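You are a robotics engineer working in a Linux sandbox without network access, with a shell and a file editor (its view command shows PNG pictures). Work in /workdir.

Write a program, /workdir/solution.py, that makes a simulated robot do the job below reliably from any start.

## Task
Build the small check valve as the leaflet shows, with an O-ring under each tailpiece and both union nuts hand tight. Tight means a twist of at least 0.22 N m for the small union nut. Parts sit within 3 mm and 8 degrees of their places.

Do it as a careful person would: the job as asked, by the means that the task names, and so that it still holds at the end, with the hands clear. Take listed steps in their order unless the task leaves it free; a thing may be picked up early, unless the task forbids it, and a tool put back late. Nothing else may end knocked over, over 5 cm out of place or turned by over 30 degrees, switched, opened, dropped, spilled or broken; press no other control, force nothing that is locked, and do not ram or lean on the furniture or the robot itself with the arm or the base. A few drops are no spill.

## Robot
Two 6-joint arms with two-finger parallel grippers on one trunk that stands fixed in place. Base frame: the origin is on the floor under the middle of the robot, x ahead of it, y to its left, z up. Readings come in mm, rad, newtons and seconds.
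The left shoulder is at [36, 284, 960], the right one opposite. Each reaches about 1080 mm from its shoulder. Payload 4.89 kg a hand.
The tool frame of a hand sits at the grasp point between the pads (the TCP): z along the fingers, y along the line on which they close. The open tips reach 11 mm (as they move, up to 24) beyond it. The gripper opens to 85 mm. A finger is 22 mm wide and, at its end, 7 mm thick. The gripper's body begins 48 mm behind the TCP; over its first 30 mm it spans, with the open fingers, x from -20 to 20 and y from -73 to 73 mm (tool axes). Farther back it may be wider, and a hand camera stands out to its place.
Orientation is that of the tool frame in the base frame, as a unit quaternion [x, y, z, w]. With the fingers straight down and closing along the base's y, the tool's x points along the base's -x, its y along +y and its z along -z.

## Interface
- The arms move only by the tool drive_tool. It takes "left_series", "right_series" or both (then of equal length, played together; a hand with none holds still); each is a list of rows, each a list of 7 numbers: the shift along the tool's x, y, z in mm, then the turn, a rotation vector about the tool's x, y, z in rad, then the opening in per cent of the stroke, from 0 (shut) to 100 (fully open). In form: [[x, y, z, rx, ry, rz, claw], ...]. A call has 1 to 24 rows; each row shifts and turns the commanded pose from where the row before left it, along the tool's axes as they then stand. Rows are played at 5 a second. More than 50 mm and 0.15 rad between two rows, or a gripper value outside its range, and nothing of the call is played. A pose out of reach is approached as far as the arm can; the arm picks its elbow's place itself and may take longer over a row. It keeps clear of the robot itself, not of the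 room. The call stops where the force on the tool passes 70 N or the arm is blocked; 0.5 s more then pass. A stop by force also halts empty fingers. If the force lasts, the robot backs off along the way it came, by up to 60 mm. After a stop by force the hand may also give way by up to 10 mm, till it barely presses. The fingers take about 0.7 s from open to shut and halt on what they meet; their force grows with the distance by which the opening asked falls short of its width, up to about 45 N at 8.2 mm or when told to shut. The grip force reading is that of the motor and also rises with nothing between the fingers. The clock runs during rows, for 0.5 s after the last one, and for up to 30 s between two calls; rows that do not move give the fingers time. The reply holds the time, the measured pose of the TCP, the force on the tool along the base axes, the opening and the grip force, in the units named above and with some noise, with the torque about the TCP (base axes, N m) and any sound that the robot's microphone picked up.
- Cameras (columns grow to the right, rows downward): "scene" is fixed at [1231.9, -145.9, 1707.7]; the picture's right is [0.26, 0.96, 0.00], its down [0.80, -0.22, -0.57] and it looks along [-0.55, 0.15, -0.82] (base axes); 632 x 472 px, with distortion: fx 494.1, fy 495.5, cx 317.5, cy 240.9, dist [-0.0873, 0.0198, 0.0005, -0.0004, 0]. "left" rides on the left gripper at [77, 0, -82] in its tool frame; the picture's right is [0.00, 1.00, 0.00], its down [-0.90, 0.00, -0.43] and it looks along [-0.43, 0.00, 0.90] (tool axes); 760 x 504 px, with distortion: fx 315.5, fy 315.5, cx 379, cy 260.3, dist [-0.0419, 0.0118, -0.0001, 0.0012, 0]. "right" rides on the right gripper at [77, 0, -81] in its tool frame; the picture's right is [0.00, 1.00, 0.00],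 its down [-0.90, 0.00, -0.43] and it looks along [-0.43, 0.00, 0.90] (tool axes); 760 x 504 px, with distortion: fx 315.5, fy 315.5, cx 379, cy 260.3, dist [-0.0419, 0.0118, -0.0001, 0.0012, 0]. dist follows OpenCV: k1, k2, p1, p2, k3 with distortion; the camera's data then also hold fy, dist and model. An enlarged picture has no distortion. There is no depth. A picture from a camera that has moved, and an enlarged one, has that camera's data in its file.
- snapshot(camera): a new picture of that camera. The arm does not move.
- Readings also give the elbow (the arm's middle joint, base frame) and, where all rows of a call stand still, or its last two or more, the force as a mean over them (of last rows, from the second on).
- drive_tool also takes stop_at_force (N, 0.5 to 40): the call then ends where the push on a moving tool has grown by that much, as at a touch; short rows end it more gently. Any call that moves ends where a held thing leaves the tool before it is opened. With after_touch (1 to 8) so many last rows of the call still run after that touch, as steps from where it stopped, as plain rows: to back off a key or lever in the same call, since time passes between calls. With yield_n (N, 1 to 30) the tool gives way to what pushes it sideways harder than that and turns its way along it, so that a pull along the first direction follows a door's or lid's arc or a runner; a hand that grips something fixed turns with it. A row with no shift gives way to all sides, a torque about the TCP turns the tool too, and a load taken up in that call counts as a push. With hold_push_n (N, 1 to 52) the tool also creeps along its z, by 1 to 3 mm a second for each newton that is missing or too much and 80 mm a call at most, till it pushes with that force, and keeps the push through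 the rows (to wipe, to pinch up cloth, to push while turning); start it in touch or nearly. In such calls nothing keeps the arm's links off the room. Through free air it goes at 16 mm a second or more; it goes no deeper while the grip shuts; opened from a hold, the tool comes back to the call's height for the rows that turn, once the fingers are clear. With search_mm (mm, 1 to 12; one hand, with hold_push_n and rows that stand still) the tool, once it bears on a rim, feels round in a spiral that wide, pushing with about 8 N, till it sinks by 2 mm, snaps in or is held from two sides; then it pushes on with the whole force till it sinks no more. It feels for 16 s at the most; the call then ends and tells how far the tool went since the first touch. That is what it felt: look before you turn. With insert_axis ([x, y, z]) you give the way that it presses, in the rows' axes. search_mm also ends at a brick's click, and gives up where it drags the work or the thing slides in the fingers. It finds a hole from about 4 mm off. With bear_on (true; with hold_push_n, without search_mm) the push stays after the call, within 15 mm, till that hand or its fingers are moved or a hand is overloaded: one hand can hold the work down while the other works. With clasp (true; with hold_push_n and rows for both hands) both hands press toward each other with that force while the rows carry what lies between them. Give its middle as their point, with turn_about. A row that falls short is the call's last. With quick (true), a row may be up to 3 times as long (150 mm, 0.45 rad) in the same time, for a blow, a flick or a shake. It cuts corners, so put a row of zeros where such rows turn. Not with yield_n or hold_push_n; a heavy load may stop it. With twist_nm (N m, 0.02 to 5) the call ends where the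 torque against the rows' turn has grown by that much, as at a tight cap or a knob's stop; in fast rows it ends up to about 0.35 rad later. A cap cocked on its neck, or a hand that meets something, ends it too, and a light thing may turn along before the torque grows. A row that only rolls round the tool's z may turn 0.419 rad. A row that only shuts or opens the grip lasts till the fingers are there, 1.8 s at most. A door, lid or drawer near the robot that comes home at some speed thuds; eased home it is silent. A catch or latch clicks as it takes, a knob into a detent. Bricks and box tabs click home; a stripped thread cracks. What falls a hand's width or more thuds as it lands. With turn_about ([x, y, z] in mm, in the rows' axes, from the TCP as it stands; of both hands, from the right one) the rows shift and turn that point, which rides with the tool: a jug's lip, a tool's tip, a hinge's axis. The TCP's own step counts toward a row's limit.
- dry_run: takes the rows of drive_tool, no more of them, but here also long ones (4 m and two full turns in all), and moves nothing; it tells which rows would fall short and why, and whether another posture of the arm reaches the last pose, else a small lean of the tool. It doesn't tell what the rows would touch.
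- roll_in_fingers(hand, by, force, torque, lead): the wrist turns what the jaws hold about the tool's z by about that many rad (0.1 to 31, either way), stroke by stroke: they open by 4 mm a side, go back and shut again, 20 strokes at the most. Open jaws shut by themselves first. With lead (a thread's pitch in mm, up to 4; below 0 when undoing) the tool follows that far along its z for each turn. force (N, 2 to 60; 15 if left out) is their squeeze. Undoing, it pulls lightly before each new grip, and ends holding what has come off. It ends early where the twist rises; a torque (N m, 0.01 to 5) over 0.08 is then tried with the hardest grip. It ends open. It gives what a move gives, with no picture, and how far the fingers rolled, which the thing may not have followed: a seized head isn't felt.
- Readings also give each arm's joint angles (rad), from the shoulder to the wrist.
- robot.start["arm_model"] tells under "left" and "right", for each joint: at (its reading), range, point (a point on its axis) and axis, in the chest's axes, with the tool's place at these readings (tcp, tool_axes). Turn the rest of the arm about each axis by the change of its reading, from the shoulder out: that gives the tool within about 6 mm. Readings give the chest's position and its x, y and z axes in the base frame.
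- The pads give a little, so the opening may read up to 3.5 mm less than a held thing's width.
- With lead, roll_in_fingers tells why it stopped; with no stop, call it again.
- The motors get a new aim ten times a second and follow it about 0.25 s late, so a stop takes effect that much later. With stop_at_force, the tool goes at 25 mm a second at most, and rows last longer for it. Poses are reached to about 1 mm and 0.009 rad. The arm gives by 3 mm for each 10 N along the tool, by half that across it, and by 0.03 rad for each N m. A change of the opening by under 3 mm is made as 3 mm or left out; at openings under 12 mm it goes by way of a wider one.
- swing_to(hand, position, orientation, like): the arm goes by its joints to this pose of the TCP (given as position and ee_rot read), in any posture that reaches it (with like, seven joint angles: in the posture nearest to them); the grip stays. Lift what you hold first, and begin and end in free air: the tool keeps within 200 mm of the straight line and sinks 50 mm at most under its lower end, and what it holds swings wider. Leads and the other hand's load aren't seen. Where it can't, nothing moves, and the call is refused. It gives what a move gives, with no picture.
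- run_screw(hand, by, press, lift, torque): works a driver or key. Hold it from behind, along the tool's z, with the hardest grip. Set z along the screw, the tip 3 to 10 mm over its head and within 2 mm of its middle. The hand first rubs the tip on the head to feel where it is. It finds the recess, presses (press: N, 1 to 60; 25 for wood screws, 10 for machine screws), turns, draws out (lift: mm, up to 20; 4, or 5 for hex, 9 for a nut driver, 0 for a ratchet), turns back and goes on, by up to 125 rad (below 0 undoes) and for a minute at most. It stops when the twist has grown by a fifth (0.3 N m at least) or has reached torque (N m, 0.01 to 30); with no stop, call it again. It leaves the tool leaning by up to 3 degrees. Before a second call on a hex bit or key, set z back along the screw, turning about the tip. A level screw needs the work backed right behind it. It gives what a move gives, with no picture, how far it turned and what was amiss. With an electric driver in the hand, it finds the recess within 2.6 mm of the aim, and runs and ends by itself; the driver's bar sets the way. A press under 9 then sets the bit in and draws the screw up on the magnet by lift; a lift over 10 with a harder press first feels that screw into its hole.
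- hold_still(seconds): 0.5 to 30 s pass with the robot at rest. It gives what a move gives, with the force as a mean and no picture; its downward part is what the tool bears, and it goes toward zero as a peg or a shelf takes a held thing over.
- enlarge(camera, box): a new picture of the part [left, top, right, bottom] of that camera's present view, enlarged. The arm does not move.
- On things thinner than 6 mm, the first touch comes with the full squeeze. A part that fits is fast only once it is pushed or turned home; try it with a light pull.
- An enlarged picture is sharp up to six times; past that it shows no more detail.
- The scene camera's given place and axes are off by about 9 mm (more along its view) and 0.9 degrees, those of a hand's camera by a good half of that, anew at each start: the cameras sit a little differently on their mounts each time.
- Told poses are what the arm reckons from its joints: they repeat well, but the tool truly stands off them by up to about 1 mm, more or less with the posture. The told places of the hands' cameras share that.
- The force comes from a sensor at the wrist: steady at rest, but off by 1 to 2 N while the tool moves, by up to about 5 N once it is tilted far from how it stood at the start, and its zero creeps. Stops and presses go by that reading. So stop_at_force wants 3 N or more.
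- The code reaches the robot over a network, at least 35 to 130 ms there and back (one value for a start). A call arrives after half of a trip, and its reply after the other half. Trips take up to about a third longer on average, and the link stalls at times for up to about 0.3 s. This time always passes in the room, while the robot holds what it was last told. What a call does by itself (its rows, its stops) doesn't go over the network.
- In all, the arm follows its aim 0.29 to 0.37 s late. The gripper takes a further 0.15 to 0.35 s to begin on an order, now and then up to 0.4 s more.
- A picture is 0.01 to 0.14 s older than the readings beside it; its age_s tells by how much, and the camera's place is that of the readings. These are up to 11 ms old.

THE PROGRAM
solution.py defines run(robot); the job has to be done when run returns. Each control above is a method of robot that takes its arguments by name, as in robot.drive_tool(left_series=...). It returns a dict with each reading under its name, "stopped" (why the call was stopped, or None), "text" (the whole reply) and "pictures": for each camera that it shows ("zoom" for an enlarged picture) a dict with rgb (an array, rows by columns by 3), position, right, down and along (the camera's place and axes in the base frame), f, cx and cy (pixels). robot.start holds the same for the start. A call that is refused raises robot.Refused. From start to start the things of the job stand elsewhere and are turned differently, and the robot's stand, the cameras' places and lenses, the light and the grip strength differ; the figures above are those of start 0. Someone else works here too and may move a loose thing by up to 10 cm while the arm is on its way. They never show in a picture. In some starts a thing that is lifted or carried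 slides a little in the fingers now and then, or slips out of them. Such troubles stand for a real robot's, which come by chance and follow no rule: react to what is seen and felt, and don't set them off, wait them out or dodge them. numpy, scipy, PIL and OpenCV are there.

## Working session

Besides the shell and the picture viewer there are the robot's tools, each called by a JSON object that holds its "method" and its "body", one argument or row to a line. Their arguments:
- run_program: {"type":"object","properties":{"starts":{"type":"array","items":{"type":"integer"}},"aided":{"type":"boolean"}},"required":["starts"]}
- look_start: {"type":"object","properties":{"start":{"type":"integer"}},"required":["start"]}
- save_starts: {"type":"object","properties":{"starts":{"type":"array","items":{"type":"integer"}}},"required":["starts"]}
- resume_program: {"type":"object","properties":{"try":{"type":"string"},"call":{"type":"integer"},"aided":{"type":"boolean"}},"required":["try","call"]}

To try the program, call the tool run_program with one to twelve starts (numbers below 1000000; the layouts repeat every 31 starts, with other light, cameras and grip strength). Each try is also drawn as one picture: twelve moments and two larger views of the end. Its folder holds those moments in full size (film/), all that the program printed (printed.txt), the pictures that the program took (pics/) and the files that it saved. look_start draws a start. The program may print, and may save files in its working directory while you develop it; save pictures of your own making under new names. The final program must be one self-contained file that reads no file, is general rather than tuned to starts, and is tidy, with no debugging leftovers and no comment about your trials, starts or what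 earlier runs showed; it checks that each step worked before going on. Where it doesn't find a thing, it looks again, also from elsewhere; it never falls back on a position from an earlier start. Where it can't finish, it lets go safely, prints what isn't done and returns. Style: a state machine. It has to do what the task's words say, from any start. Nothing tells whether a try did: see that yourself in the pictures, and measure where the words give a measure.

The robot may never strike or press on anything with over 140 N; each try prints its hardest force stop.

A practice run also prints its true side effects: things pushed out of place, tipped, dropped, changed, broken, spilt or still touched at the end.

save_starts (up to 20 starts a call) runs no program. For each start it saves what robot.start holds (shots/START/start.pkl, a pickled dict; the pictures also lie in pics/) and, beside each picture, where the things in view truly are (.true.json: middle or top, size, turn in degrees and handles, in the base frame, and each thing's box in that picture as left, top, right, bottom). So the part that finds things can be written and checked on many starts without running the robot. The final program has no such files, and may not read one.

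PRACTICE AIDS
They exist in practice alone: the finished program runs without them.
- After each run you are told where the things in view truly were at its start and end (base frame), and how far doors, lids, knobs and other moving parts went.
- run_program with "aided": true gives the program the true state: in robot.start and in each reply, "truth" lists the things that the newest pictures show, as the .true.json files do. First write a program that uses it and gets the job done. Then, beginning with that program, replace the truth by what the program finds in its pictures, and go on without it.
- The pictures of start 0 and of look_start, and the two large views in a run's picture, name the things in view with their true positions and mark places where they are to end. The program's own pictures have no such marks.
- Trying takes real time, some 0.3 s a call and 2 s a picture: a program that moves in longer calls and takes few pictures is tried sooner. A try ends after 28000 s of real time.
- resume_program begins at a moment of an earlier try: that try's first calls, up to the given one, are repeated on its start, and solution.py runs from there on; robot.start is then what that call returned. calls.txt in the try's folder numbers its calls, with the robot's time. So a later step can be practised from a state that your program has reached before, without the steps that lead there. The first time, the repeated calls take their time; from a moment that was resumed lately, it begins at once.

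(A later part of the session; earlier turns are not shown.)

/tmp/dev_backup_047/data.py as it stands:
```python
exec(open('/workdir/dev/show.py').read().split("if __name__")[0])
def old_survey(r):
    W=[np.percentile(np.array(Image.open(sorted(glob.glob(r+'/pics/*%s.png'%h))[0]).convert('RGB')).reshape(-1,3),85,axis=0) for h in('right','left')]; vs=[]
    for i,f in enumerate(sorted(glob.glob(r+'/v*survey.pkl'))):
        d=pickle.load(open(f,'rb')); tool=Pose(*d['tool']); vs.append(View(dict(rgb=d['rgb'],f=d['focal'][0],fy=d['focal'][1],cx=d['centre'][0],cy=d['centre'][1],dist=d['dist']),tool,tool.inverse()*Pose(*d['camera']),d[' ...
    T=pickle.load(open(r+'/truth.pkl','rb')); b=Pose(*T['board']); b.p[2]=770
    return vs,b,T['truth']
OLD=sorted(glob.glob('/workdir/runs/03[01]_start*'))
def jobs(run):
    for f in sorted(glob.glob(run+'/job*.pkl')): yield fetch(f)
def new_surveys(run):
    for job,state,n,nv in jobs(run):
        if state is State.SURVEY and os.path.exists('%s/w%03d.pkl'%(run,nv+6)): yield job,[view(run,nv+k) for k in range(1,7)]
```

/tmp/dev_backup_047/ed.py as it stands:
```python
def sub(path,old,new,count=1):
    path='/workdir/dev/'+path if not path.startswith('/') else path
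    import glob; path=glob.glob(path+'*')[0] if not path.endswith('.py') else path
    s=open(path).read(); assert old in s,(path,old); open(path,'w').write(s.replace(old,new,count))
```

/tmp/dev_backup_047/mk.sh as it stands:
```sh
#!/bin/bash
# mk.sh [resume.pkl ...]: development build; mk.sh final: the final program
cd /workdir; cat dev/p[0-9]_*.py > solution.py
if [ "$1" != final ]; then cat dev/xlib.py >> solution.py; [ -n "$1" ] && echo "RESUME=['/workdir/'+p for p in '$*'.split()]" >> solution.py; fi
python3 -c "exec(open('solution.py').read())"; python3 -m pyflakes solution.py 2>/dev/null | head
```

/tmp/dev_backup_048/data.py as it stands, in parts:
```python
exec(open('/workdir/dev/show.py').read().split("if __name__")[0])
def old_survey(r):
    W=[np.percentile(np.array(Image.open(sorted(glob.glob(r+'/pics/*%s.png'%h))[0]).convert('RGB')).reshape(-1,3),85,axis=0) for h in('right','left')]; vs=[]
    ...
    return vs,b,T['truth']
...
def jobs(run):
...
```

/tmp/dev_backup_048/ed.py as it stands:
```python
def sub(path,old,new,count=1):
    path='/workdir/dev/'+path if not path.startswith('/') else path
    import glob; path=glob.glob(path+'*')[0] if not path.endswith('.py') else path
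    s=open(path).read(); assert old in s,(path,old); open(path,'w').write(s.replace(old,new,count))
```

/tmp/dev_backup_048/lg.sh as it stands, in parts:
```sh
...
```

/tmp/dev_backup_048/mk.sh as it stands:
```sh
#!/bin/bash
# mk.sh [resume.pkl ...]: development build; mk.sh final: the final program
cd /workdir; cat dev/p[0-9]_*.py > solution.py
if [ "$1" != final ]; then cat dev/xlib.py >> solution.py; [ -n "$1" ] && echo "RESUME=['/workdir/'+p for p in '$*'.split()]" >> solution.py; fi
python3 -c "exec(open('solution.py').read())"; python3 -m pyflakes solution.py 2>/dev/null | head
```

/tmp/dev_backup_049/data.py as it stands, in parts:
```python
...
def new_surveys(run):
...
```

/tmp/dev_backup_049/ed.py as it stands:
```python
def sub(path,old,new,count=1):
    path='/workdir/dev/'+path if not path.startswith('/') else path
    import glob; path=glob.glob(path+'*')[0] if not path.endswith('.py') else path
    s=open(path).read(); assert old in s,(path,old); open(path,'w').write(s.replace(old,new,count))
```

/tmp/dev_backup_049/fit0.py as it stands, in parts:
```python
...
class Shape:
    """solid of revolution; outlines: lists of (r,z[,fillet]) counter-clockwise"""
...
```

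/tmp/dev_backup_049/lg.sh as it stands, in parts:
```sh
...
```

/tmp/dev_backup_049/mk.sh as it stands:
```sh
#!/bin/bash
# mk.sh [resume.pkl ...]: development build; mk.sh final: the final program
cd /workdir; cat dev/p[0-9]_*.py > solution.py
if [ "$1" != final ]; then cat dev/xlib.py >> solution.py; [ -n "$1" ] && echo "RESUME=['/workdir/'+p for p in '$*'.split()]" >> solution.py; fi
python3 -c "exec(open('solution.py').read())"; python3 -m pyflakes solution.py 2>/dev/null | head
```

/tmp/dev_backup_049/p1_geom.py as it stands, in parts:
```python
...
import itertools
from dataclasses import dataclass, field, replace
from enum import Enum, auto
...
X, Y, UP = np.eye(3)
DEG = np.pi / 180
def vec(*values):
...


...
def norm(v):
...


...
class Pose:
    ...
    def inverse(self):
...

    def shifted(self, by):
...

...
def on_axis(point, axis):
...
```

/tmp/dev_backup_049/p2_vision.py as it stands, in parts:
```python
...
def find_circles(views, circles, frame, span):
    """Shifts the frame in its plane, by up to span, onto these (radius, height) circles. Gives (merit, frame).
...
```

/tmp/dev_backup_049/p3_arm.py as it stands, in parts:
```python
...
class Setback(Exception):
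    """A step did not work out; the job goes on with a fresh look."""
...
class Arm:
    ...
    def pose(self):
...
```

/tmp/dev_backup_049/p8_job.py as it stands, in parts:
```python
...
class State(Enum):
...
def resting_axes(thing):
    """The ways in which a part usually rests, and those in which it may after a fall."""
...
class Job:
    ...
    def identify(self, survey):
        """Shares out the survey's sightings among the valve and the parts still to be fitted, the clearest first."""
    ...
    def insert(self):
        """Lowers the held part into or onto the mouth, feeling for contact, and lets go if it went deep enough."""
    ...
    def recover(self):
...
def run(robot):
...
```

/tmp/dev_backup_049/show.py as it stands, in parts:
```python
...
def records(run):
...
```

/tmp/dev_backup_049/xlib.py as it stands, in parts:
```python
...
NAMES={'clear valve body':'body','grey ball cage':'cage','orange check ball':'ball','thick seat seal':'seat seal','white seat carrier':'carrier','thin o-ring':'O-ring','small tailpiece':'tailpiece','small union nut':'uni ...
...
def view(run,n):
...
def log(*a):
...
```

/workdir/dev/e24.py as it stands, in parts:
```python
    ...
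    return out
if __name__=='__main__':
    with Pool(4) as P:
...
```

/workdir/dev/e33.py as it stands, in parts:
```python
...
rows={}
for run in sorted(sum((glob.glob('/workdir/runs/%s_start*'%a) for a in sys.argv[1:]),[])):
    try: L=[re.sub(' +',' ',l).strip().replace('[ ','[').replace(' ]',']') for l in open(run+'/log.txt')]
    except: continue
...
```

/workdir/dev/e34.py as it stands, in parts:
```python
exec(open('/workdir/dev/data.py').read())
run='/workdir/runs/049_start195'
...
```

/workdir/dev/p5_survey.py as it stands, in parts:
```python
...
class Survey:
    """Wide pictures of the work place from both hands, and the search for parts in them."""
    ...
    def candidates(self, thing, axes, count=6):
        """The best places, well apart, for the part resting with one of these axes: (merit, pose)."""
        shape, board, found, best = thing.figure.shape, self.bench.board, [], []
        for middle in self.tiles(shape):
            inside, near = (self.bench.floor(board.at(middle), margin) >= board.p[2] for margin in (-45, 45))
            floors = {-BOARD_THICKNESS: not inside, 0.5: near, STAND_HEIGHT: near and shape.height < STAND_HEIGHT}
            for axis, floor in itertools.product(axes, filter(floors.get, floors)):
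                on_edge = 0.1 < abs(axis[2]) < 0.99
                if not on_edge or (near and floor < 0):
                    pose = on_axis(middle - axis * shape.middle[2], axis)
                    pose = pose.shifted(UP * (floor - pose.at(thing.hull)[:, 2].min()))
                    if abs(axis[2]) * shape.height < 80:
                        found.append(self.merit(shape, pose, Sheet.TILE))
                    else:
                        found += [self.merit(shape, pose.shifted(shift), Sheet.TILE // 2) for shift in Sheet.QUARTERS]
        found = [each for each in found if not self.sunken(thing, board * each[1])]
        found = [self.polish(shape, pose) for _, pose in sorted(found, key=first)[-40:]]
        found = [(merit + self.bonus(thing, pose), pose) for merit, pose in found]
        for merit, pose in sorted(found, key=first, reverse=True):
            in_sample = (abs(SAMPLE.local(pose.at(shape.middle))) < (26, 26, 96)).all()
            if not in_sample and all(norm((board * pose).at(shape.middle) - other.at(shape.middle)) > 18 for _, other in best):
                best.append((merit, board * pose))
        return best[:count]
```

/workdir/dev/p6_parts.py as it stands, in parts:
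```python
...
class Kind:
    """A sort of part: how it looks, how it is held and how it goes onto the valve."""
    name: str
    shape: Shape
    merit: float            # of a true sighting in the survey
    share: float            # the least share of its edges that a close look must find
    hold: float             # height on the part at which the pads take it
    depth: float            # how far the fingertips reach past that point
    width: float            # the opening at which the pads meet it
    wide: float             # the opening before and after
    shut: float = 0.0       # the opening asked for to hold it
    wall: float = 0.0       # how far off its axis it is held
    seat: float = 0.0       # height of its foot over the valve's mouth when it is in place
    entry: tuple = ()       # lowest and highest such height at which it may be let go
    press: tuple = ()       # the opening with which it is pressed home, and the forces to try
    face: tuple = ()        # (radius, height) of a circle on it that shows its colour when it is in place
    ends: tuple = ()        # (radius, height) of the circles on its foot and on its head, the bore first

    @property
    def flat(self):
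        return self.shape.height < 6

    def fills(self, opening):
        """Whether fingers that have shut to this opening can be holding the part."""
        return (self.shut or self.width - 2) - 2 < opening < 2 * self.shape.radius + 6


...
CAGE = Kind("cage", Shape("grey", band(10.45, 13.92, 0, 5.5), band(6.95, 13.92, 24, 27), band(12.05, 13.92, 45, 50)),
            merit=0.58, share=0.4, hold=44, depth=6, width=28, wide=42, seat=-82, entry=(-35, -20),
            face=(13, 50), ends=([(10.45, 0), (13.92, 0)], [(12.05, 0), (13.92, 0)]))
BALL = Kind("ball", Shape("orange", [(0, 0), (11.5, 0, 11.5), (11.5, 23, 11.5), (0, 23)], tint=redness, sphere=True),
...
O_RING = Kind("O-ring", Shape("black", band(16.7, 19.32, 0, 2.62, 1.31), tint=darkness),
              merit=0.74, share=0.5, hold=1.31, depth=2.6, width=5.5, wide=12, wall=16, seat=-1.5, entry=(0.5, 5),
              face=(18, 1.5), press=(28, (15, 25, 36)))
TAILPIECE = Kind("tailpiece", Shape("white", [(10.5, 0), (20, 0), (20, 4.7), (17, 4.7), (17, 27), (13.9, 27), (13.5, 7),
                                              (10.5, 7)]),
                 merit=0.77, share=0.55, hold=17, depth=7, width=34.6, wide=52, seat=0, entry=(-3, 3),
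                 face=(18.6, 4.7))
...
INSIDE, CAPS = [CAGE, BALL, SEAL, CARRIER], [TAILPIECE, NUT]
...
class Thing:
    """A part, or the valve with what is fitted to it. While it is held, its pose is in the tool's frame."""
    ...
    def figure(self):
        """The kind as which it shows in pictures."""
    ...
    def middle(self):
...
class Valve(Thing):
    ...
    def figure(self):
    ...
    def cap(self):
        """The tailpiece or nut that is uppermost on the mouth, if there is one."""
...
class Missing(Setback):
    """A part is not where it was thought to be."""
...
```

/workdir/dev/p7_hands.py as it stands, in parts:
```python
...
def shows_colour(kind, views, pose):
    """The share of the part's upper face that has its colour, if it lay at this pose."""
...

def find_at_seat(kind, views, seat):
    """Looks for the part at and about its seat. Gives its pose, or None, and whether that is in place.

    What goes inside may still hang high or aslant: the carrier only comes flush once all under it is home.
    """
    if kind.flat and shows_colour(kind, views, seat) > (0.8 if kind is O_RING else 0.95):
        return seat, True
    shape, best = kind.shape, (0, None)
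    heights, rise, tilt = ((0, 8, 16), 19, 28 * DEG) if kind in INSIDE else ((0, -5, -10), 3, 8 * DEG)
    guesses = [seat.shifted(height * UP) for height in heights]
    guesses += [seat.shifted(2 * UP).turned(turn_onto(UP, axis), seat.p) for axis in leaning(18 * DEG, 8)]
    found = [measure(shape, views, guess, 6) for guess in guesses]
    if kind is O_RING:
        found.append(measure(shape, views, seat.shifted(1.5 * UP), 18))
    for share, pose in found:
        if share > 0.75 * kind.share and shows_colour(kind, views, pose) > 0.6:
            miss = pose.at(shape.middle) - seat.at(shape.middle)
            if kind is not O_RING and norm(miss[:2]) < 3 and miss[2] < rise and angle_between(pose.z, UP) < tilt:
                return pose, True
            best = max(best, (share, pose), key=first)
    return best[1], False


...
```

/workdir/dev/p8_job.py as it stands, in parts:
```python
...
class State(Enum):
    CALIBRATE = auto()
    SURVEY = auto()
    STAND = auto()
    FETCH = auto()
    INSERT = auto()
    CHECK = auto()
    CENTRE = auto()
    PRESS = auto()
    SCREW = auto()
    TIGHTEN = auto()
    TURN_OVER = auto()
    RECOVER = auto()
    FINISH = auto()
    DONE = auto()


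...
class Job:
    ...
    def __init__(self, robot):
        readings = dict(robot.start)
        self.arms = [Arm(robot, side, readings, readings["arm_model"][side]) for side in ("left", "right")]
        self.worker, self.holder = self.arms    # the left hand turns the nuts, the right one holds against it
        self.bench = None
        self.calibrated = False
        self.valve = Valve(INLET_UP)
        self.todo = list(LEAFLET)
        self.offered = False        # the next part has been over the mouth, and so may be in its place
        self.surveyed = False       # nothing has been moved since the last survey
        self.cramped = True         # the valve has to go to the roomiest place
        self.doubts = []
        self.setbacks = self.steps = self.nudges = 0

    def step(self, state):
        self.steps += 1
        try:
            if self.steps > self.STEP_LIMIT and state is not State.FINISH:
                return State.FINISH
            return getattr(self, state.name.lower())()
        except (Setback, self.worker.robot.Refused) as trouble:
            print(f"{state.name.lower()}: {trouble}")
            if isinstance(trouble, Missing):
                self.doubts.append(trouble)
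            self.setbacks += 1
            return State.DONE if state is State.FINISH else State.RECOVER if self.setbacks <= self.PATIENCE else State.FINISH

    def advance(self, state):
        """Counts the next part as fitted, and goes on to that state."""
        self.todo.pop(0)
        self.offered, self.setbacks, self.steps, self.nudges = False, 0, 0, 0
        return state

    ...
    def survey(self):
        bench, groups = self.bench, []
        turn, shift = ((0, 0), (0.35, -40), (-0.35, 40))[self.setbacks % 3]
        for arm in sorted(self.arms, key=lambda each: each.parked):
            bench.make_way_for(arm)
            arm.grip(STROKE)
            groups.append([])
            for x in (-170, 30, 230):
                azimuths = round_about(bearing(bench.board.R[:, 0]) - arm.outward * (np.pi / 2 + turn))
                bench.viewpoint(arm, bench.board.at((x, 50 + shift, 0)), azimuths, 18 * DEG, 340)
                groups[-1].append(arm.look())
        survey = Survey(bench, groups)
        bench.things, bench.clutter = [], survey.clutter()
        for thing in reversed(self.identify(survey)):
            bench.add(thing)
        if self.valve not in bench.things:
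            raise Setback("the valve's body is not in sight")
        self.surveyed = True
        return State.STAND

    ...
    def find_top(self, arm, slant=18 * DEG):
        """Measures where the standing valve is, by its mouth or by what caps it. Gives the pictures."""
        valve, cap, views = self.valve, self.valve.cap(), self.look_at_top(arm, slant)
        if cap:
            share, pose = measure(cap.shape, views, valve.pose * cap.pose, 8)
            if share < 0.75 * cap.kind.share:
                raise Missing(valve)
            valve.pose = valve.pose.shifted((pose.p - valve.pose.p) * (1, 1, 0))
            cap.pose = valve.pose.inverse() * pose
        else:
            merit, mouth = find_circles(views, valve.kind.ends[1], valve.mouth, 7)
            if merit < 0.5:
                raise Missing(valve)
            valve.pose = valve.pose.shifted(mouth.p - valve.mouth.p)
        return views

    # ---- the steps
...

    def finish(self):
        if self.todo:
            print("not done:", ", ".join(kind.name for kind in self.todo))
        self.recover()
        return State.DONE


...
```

```bash
cd /workdir; cat > /tmp/ed1.py <<'E'
exec(open('/workdir/dev/ed.py').read())
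sub('p6_','''    ends: tuple = ()        # (radius, height) of the circles on its foot and on its head, the bore first
''','''    ends: tuple = ()        # (radius, height) of the circles on its foot and on its head, the bore first
    afar: Shape = None      # its shape in the survey, if that differs
''')
sub('p6_','''            merit=0.58, share=0.4, hold=44, depth=6, width=28, wide=42, seat=-82, entry=(-35, -20),
            face=(13, 50), ends=([(10.45, 0), (13.92, 0)], [(12.05, 0), (13.92, 0)]))''','''            merit=0.76, share=0.4, hold=44, depth=6, width=28, wide=42, seat=-82, entry=(-35, -20),
            face=(13, 50), ends=([(10.45, 0), (13.92, 0)], [(12.05, 0), (13.92, 0)]),
            afar=Shape("grey", [(10.45, 0), (13.92, 0), (13.92, 50), (12.05, 50)]))''')
sub('p5_','shape, board, found, best = thing.figure.shape, self.bench.board, [], []','shape, board, found, best = thing.figure.afar or thing.figure.shape, self.bench.board, [], []')
E
python3 /tmp/ed1.py; nproc; cat > dev/e35.py <<'E'
# regression of the survey: identify() on stored surveys against the truth recorded next
exec(open('/workdir/dev/data.py').read())
from multiprocessing import Pool
def one(run):
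    out=[]
    try: S=list(new_surveys(run))
    except Exception as e: return []
    R=records(run); txt=open(run+'/log.txt').read()
    for k,(job,vs) in enumerate(S[:MAXS]):
        b=job.bench; b.__dict__.setdefault('holds',[])
        T={}
        for r in R:
            if r['views'][0]>vs[-1].n:
                for t in r['truth']: T.setdefault((t['name'],tuple(np.round(vec(*t['centre'])/6))),t)
        sv=Survey(b,[vs[:3],vs[3:]]); F=job.identify(sv); s=''
        for t in F:
            d=min([norm(vec(*x['centre'])-t.middle) for x in T.values() if NAMES[x['name']]==t.kind.name],default=99)
            if d>15: s+=' | %s? %s t%d'%(t.kind.name,t.middle.round(),t.tilt/DEG)
        if len(F)<len(job.todo)+1: s+=' | %d missing'%(len(job.todo)+1-len(F))
        if CAGE in job.todo:
            C=sv.candidates(Thing(CAGE),resting_axes(Thing(CAGE))[0]); s+=' cage %.2f %.2f'%(C[0][0],C[1][0])
        out.append('%s v%d%s'%(run[-11:],vs[0].n,s))
    return out
MAXS=int(sys.argv[1])
if __name__=='__main__':
    with Pool(4) as P:
        for o in P.imap(one,sorted(sum((glob.glob('/workdir/runs/%s'%a.replace('_','_start')) for a in sys.argv[2:]),[]))):
            for s in o: print(s,flush=True)
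E
time python3 dev/e35.py 2 '049_*' '048_*'
```

```text
2
048_start78 v15 cage 0.77 0.35
048_start78 v64
048_start79 v15 cage 0.82 0.38
048_start79 v127
048_start80 v15 cage 0.84 0.37
048_start80 v145
048_start81 v15 cage 0.73 0.44
048_start81 v77
048_start82 v15 cage 0.81 0.39
048_start82 v59
048_start83 v15 cage 0.83 0.40
048_start83 v75 | 1 missing
048_start84 v15 cage 0.87 0.47
048_start85 v15 cage 0.72 0.38
048_start85 v96 | tailpiece? [ 469. -221.  780.] t90 | union nut? [640.  87. 785.] t90 | 1 missing
048_start86 v14 cage 0.80 0.40
048_start86 v37 | cage? [602. -52. 784.] t90 cage 0.38 0.38
048_start87 v15 cage 0.79 0.42
048_start87 v33 cage 0.70 0.36
048_start88 v15 cage 0.78 0.36
048_start88 v38 | cage? [334.  68. 774.] t90 cage 0.37 0.36
048_start89 v15 cage 0.70 0.36
048_start89 v64
49_start186 v15 cage 0.80 0.46
49_start186 v63
49_start187 v15 cage 0.81 0.49
49_start187 v37 cage 0.85 0.36
49_start189 v15 cage 0.85 0.38
49_start189 v71
49_start190 v15 cage 0.75 0.33
49_start191 v15 cage 0.85 0.48
49_start192 v15 cage 0.80 0.33
49_start192 v119
49_start193 v15 cage 0.85 0.47
49_start193 v94
49_start194 v15 cage 0.75 0.40
49_start194 v79 | 1 missing
49_start195 v15 cage 0.85 0.46
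49_start195 v32 cage 0.46 0.36
49_start196 v15 cage 0.75 0.39
49_start197 v15 cage 0.84 0.37
49_start197 v131 | union nut? [503. -72. 785.] t90
49_start198 v15 cage 0.71 0.38
49_start198 v59
real	5m15.857s
user	10m11.714s
sys	0m4.381s
```

```bash
cd /workdir; sed -i 's/merit=0.76, share=0.4/merit=0.78, share=0.4/' dev/p6_parts.py; for r in 048_86 048_88; do echo $r; W=170 dev/lg.sh $r | grep -A7 -m1 "PRINT" | cut -c1-170;  W=170 dev/lg.sh $r | grep "CAGE" | sed -n 3,7p; done
```

```text
048_86
129 231s PRINT check: the cage is not in its place
129 231s SETBACK
129 231s == RECOVER cage
132 239s == SURVEY cage
154 279s survey n nut [791 -165 783] t0 | n nut [863 -300 772] t0 | ball [643 66 782] t0 | seal [697 -144 782] t0 | -ring [530 156 780] t0 | piece [605 168 780] t22 | pie
154 279s == STAND cage
154 279s == CHECK cage
160 309s circles 15.67 [43, 44] 0.97 [644.6 -36.1 876.] d [-0.2 1.]
110 199s sight CAGE 31 0.83 d(tool) [0.1 0. 0.1] [0.1 -0.3] w 27.8 T [-0.2 -0.9 -0.1] t0
118 211s sight CAGE 34 0.83 d(tool) [0.1 -0.1 -0.] [0.1 -0.4] w 27.8 T [0.1 -1.8 -0.6] t0
129 231s measure CAGE [35, 36] 0.82 [645.1 -36.3 794.1] d [0.4 -0.3 0.1] [-0.1 0.] T [-0.1 -0.7 -1.1] t0
160 309s measure CAGE [43, 44] 0.82 [645.1 -36.3 794.6] d [0.4 -0.3 0.7] [-0.2 -0.] T [-0. -0.6 -1.6] t0
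167 323s measure CAGE [45, 46] 0.25 [562. -80.8 768.3] d [-6. 6. -3.8] [0.7 0.71 0.08] T [65.5 26. 47.8] t0
048_88
133 248s PRINT check: the cage is not in its place
133 248s SETBACK
133 248s == RECOVER cage
136 258s == SURVEY cage
159 298s survey n nut [921 33 782] t0 | piece [574 -91 784] t0 | seal [844 -61 782] t0 | -ring [515 36 780] t0 | n nut [1023 -65 782] t0 | rrier [621 9 784] t0 | piece [7
159 298s == STAND cage
159 298s == CHECK cage
165 328s circles 15.67 [44, 45] 0.98 [730.9 -2. 875.9] d [0.2 -0.2]
113 214s sight CAGE 32 0.83 d(tool) [0.2 -0.4 -0.3] [0.3 -1.] w 27.6 T [-0.3 0.3 -0.3] t1
121 227s sight CAGE 35 0.83 d(tool) [-0. 0. 0.1] [0.1 -1.1] w 27.6 T [-0.6 -0.1 0.1] t0
133 248s measure CAGE [36, 37] 0.79 [730.7 -2.8 794.2] d [-0.3 -0.6 0.3] [0.3 0.1] T [0.2 -0.3 -1.2] t0
165 328s measure CAGE [44, 45] 0.77 [730.6 -2.6 793.9] d [-0.2 -0.6 0.] [0.2 0.1] T [0.4 -0.4 -0.9] t0
```

```bash
cd /workdir; cat > /tmp/ed1.py <<'E'
exec(open('/workdir/dev/ed.py').read())
sub('p8_','''            if share < 0.75 * cap.kind.share:
                raise Missing(valve)
            valve.pose = valve.pose.shifted((pose.p - valve.pose.p) * (1, 1, 0))
            cap.pose = valve.pose.inverse() * pose
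        else:
            merit, mouth = find_circles(views, valve.kind.ends[1], valve.mouth, 7)
            if merit < 0.5:
                raise Missing(valve)
            valve.pose = valve.pose.shifted(mouth.p - valve.mouth.p)
        return views
''','''            if share > 0.75 * cap.kind.share and shows_colour(cap.kind, views, pose) > 0.5:
                valve.pose = valve.pose.shifted((pose.p - valve.pose.p) * (1, 1, 0))
                cap.pose = valve.pose.inverse() * pose
                return views
        merit, mouth = find_circles(views, valve.kind.ends[1], valve.mouth, 7)
        if merit < 0.5:
            raise Missing(valve)
        valve.pose = valve.pose.shifted(mouth.p - valve.mouth.p)
        if cap:
            self.todo.insert(0, cap.kind)
            self.offered = True
            raise Setback(f"the {cap.kind.name} has come off")
        return views
''')
sub('p8_','''        self.setbacks = self.steps = self.nudges = 0

    def step(self, state):
        self.steps += 1
        try:
            if self.steps > self.STEP_LIMIT and state is not State.FINISH:
                return State.FINISH
''','''        self.steps, self.setbacks = Counter(), Counter()        # for each number of parts left
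        self.nudges = 0

    def step(self, state):
        left = len(self.todo)
        self.steps[left] += 1
        if self.steps[left] > self.STEP_LIMIT or self.setbacks[left] > self.PATIENCE:
            state = State.FINISH
        try:
''')
sub('p8_','''            self.setbacks += 1
            return State.DONE if state is State.FINISH else State.RECOVER if self.setbacks <= self.PATIENCE else State.FINISH
''','''            self.setbacks[left] += 1
            return State.DONE if state is State.FINISH else State.RECOVER
''')
sub('p8_','self.offered, self.setbacks, self.steps, self.nudges = False, 0, 0, 0','self.offered, self.nudges = False, 0')
sub('p8_','[self.setbacks % 3]','[self.setbacks[len(self.todo)] % 3]')
E
python3 /tmp/ed1.py; head -24 dev/p1_geom.py; cat > dev/e36.py <<'E'
exec(open('/workdir/dev/data.py').read())
o=[]
for run in sorted(glob.glob('/workdir/runs/04[89]_start*')):
    for r in records(run):
        if r['by']=='find_top' and r['name']=='measure':
            vs=[view(run,n) for n in r['views']]; s,p=r['out']
            o.append((round(shows_colour(TAILPIECE,vs,p),2),round(s,2),round((p.p-r['args'][1].p)[2],1),run[-3:]))
print(len(o),sorted(o)[:8])
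run='/workdir/runs/049_start194'
for ns,m in(((77,78),(610.5,-61.2,874)),((85,86),(610.5,-61.3,874))):
    p,ok=find_at_seat(O_RING,[view(run,n) for n in ns],on_axis(vec(*m)-1.5*UP,UP)); print(p and (p.p,p.z),ok)
E
sed -i 's/^from dataclasses/from collections import Counter\nfrom dataclasses/' dev/p1_geom.py; python3 dev/e36.py
```

```text
import functools
import itertools
from dataclasses import dataclass, field, replace
from enum import Enum, auto

import cv2
import numpy as np
from numpy.lib.stride_tricks import sliding_window_view
from scipy.optimize import least_squares
from scipy.spatial import KDTree
from scipy.spatial.distance import cdist
from scipy.spatial.transform import Rotation

# ---------------------------------------------------------------- geometry (mm, rad)

X, Y, UP = np.eye(3)
DEG = np.pi / 180


def vec(*values):
    return np.array(values, float)


def first(items):
39 [(np.float64(0.03), np.float32(0.15), np.float64(-16.0), 't87'), (np.float64(0.09), np.float32(0.14), np.float64(-9.3), 't87'), (np.float64(0.27), np.float32(0.52), np.float64(-18.8), '193'), (np.float64(0.81), np.float32(0.62), np.float64(-0.9), '192'), (np.float64(0.84), np.float32(0.62), np.float64(0.3), '197'), (np.float64(0.85), np.float32(0.71), np.float64(-0.2), 't84'), (np.float64(0.85), np.float32(0.75), np.float64(0.3), 't79'), (np.float64(0.88), np.float32(0.71), np.float64(-1.1), 't89')]
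(array([619.33, -58.75, 873.64]), array([-0.07, -0.02,  1.  ])) False
(array([619.39, -58.93, 873.39]), array([-0.07, -0.02,  1.  ])) False
```

```bash
cd /workdir; cat > /tmp/ed1.py <<'E'
exec(open('/workdir/dev/ed.py').read())
sub('p8_','''    RECOVER = auto()
''','''    RECOVER = auto()
    GIVE_UP = auto()
''')
sub('p8_','''        if self.steps[left] > self.STEP_LIMIT or self.setbacks[left] > self.PATIENCE:
            state = State.FINISH
''','''        if state is not State.FINISH and (self.steps[left] > self.STEP_LIMIT or self.setbacks[left] > self.PATIENCE):
            state = State.GIVE_UP
''')
sub('p8_','''    def finish(self):
        if self.todo:
            print("not done:", ", ".join(kind.name for kind in self.todo))
        self.recover()
''','''    def give_up(self):
        print("not done:", ", ".join([f"fitting the {kind.name}" for kind in self.todo] + ["standing the valve on the board"]))
        return State.FINISH

    def finish(self):
        self.recover()
''')
sub('p8_','''find_at_seat(kind, views, seat)
''','''find_at_seat(kind, views, seat, 6 if kind in CAPS and self.surveyed else 3)
''')
sub('p7_','def find_at_seat(kind, views, seat):','def find_at_seat(kind, views, seat, slack):')
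sub('p7_','Gives its pose, or None, and whether that is in place.','Gives its pose, or None, and whether that is in place, within slack.')
sub('p7_','norm(miss[:2]) < 3 and miss[2] < rise','norm(miss[:2]) < slack and miss[2] < rise')
E
python3 /tmp/ed1.py; dev/mk.sh; df -h /workdir | tail -1
```

```text
/dev/vda        252G   26G   56G  32% /
```

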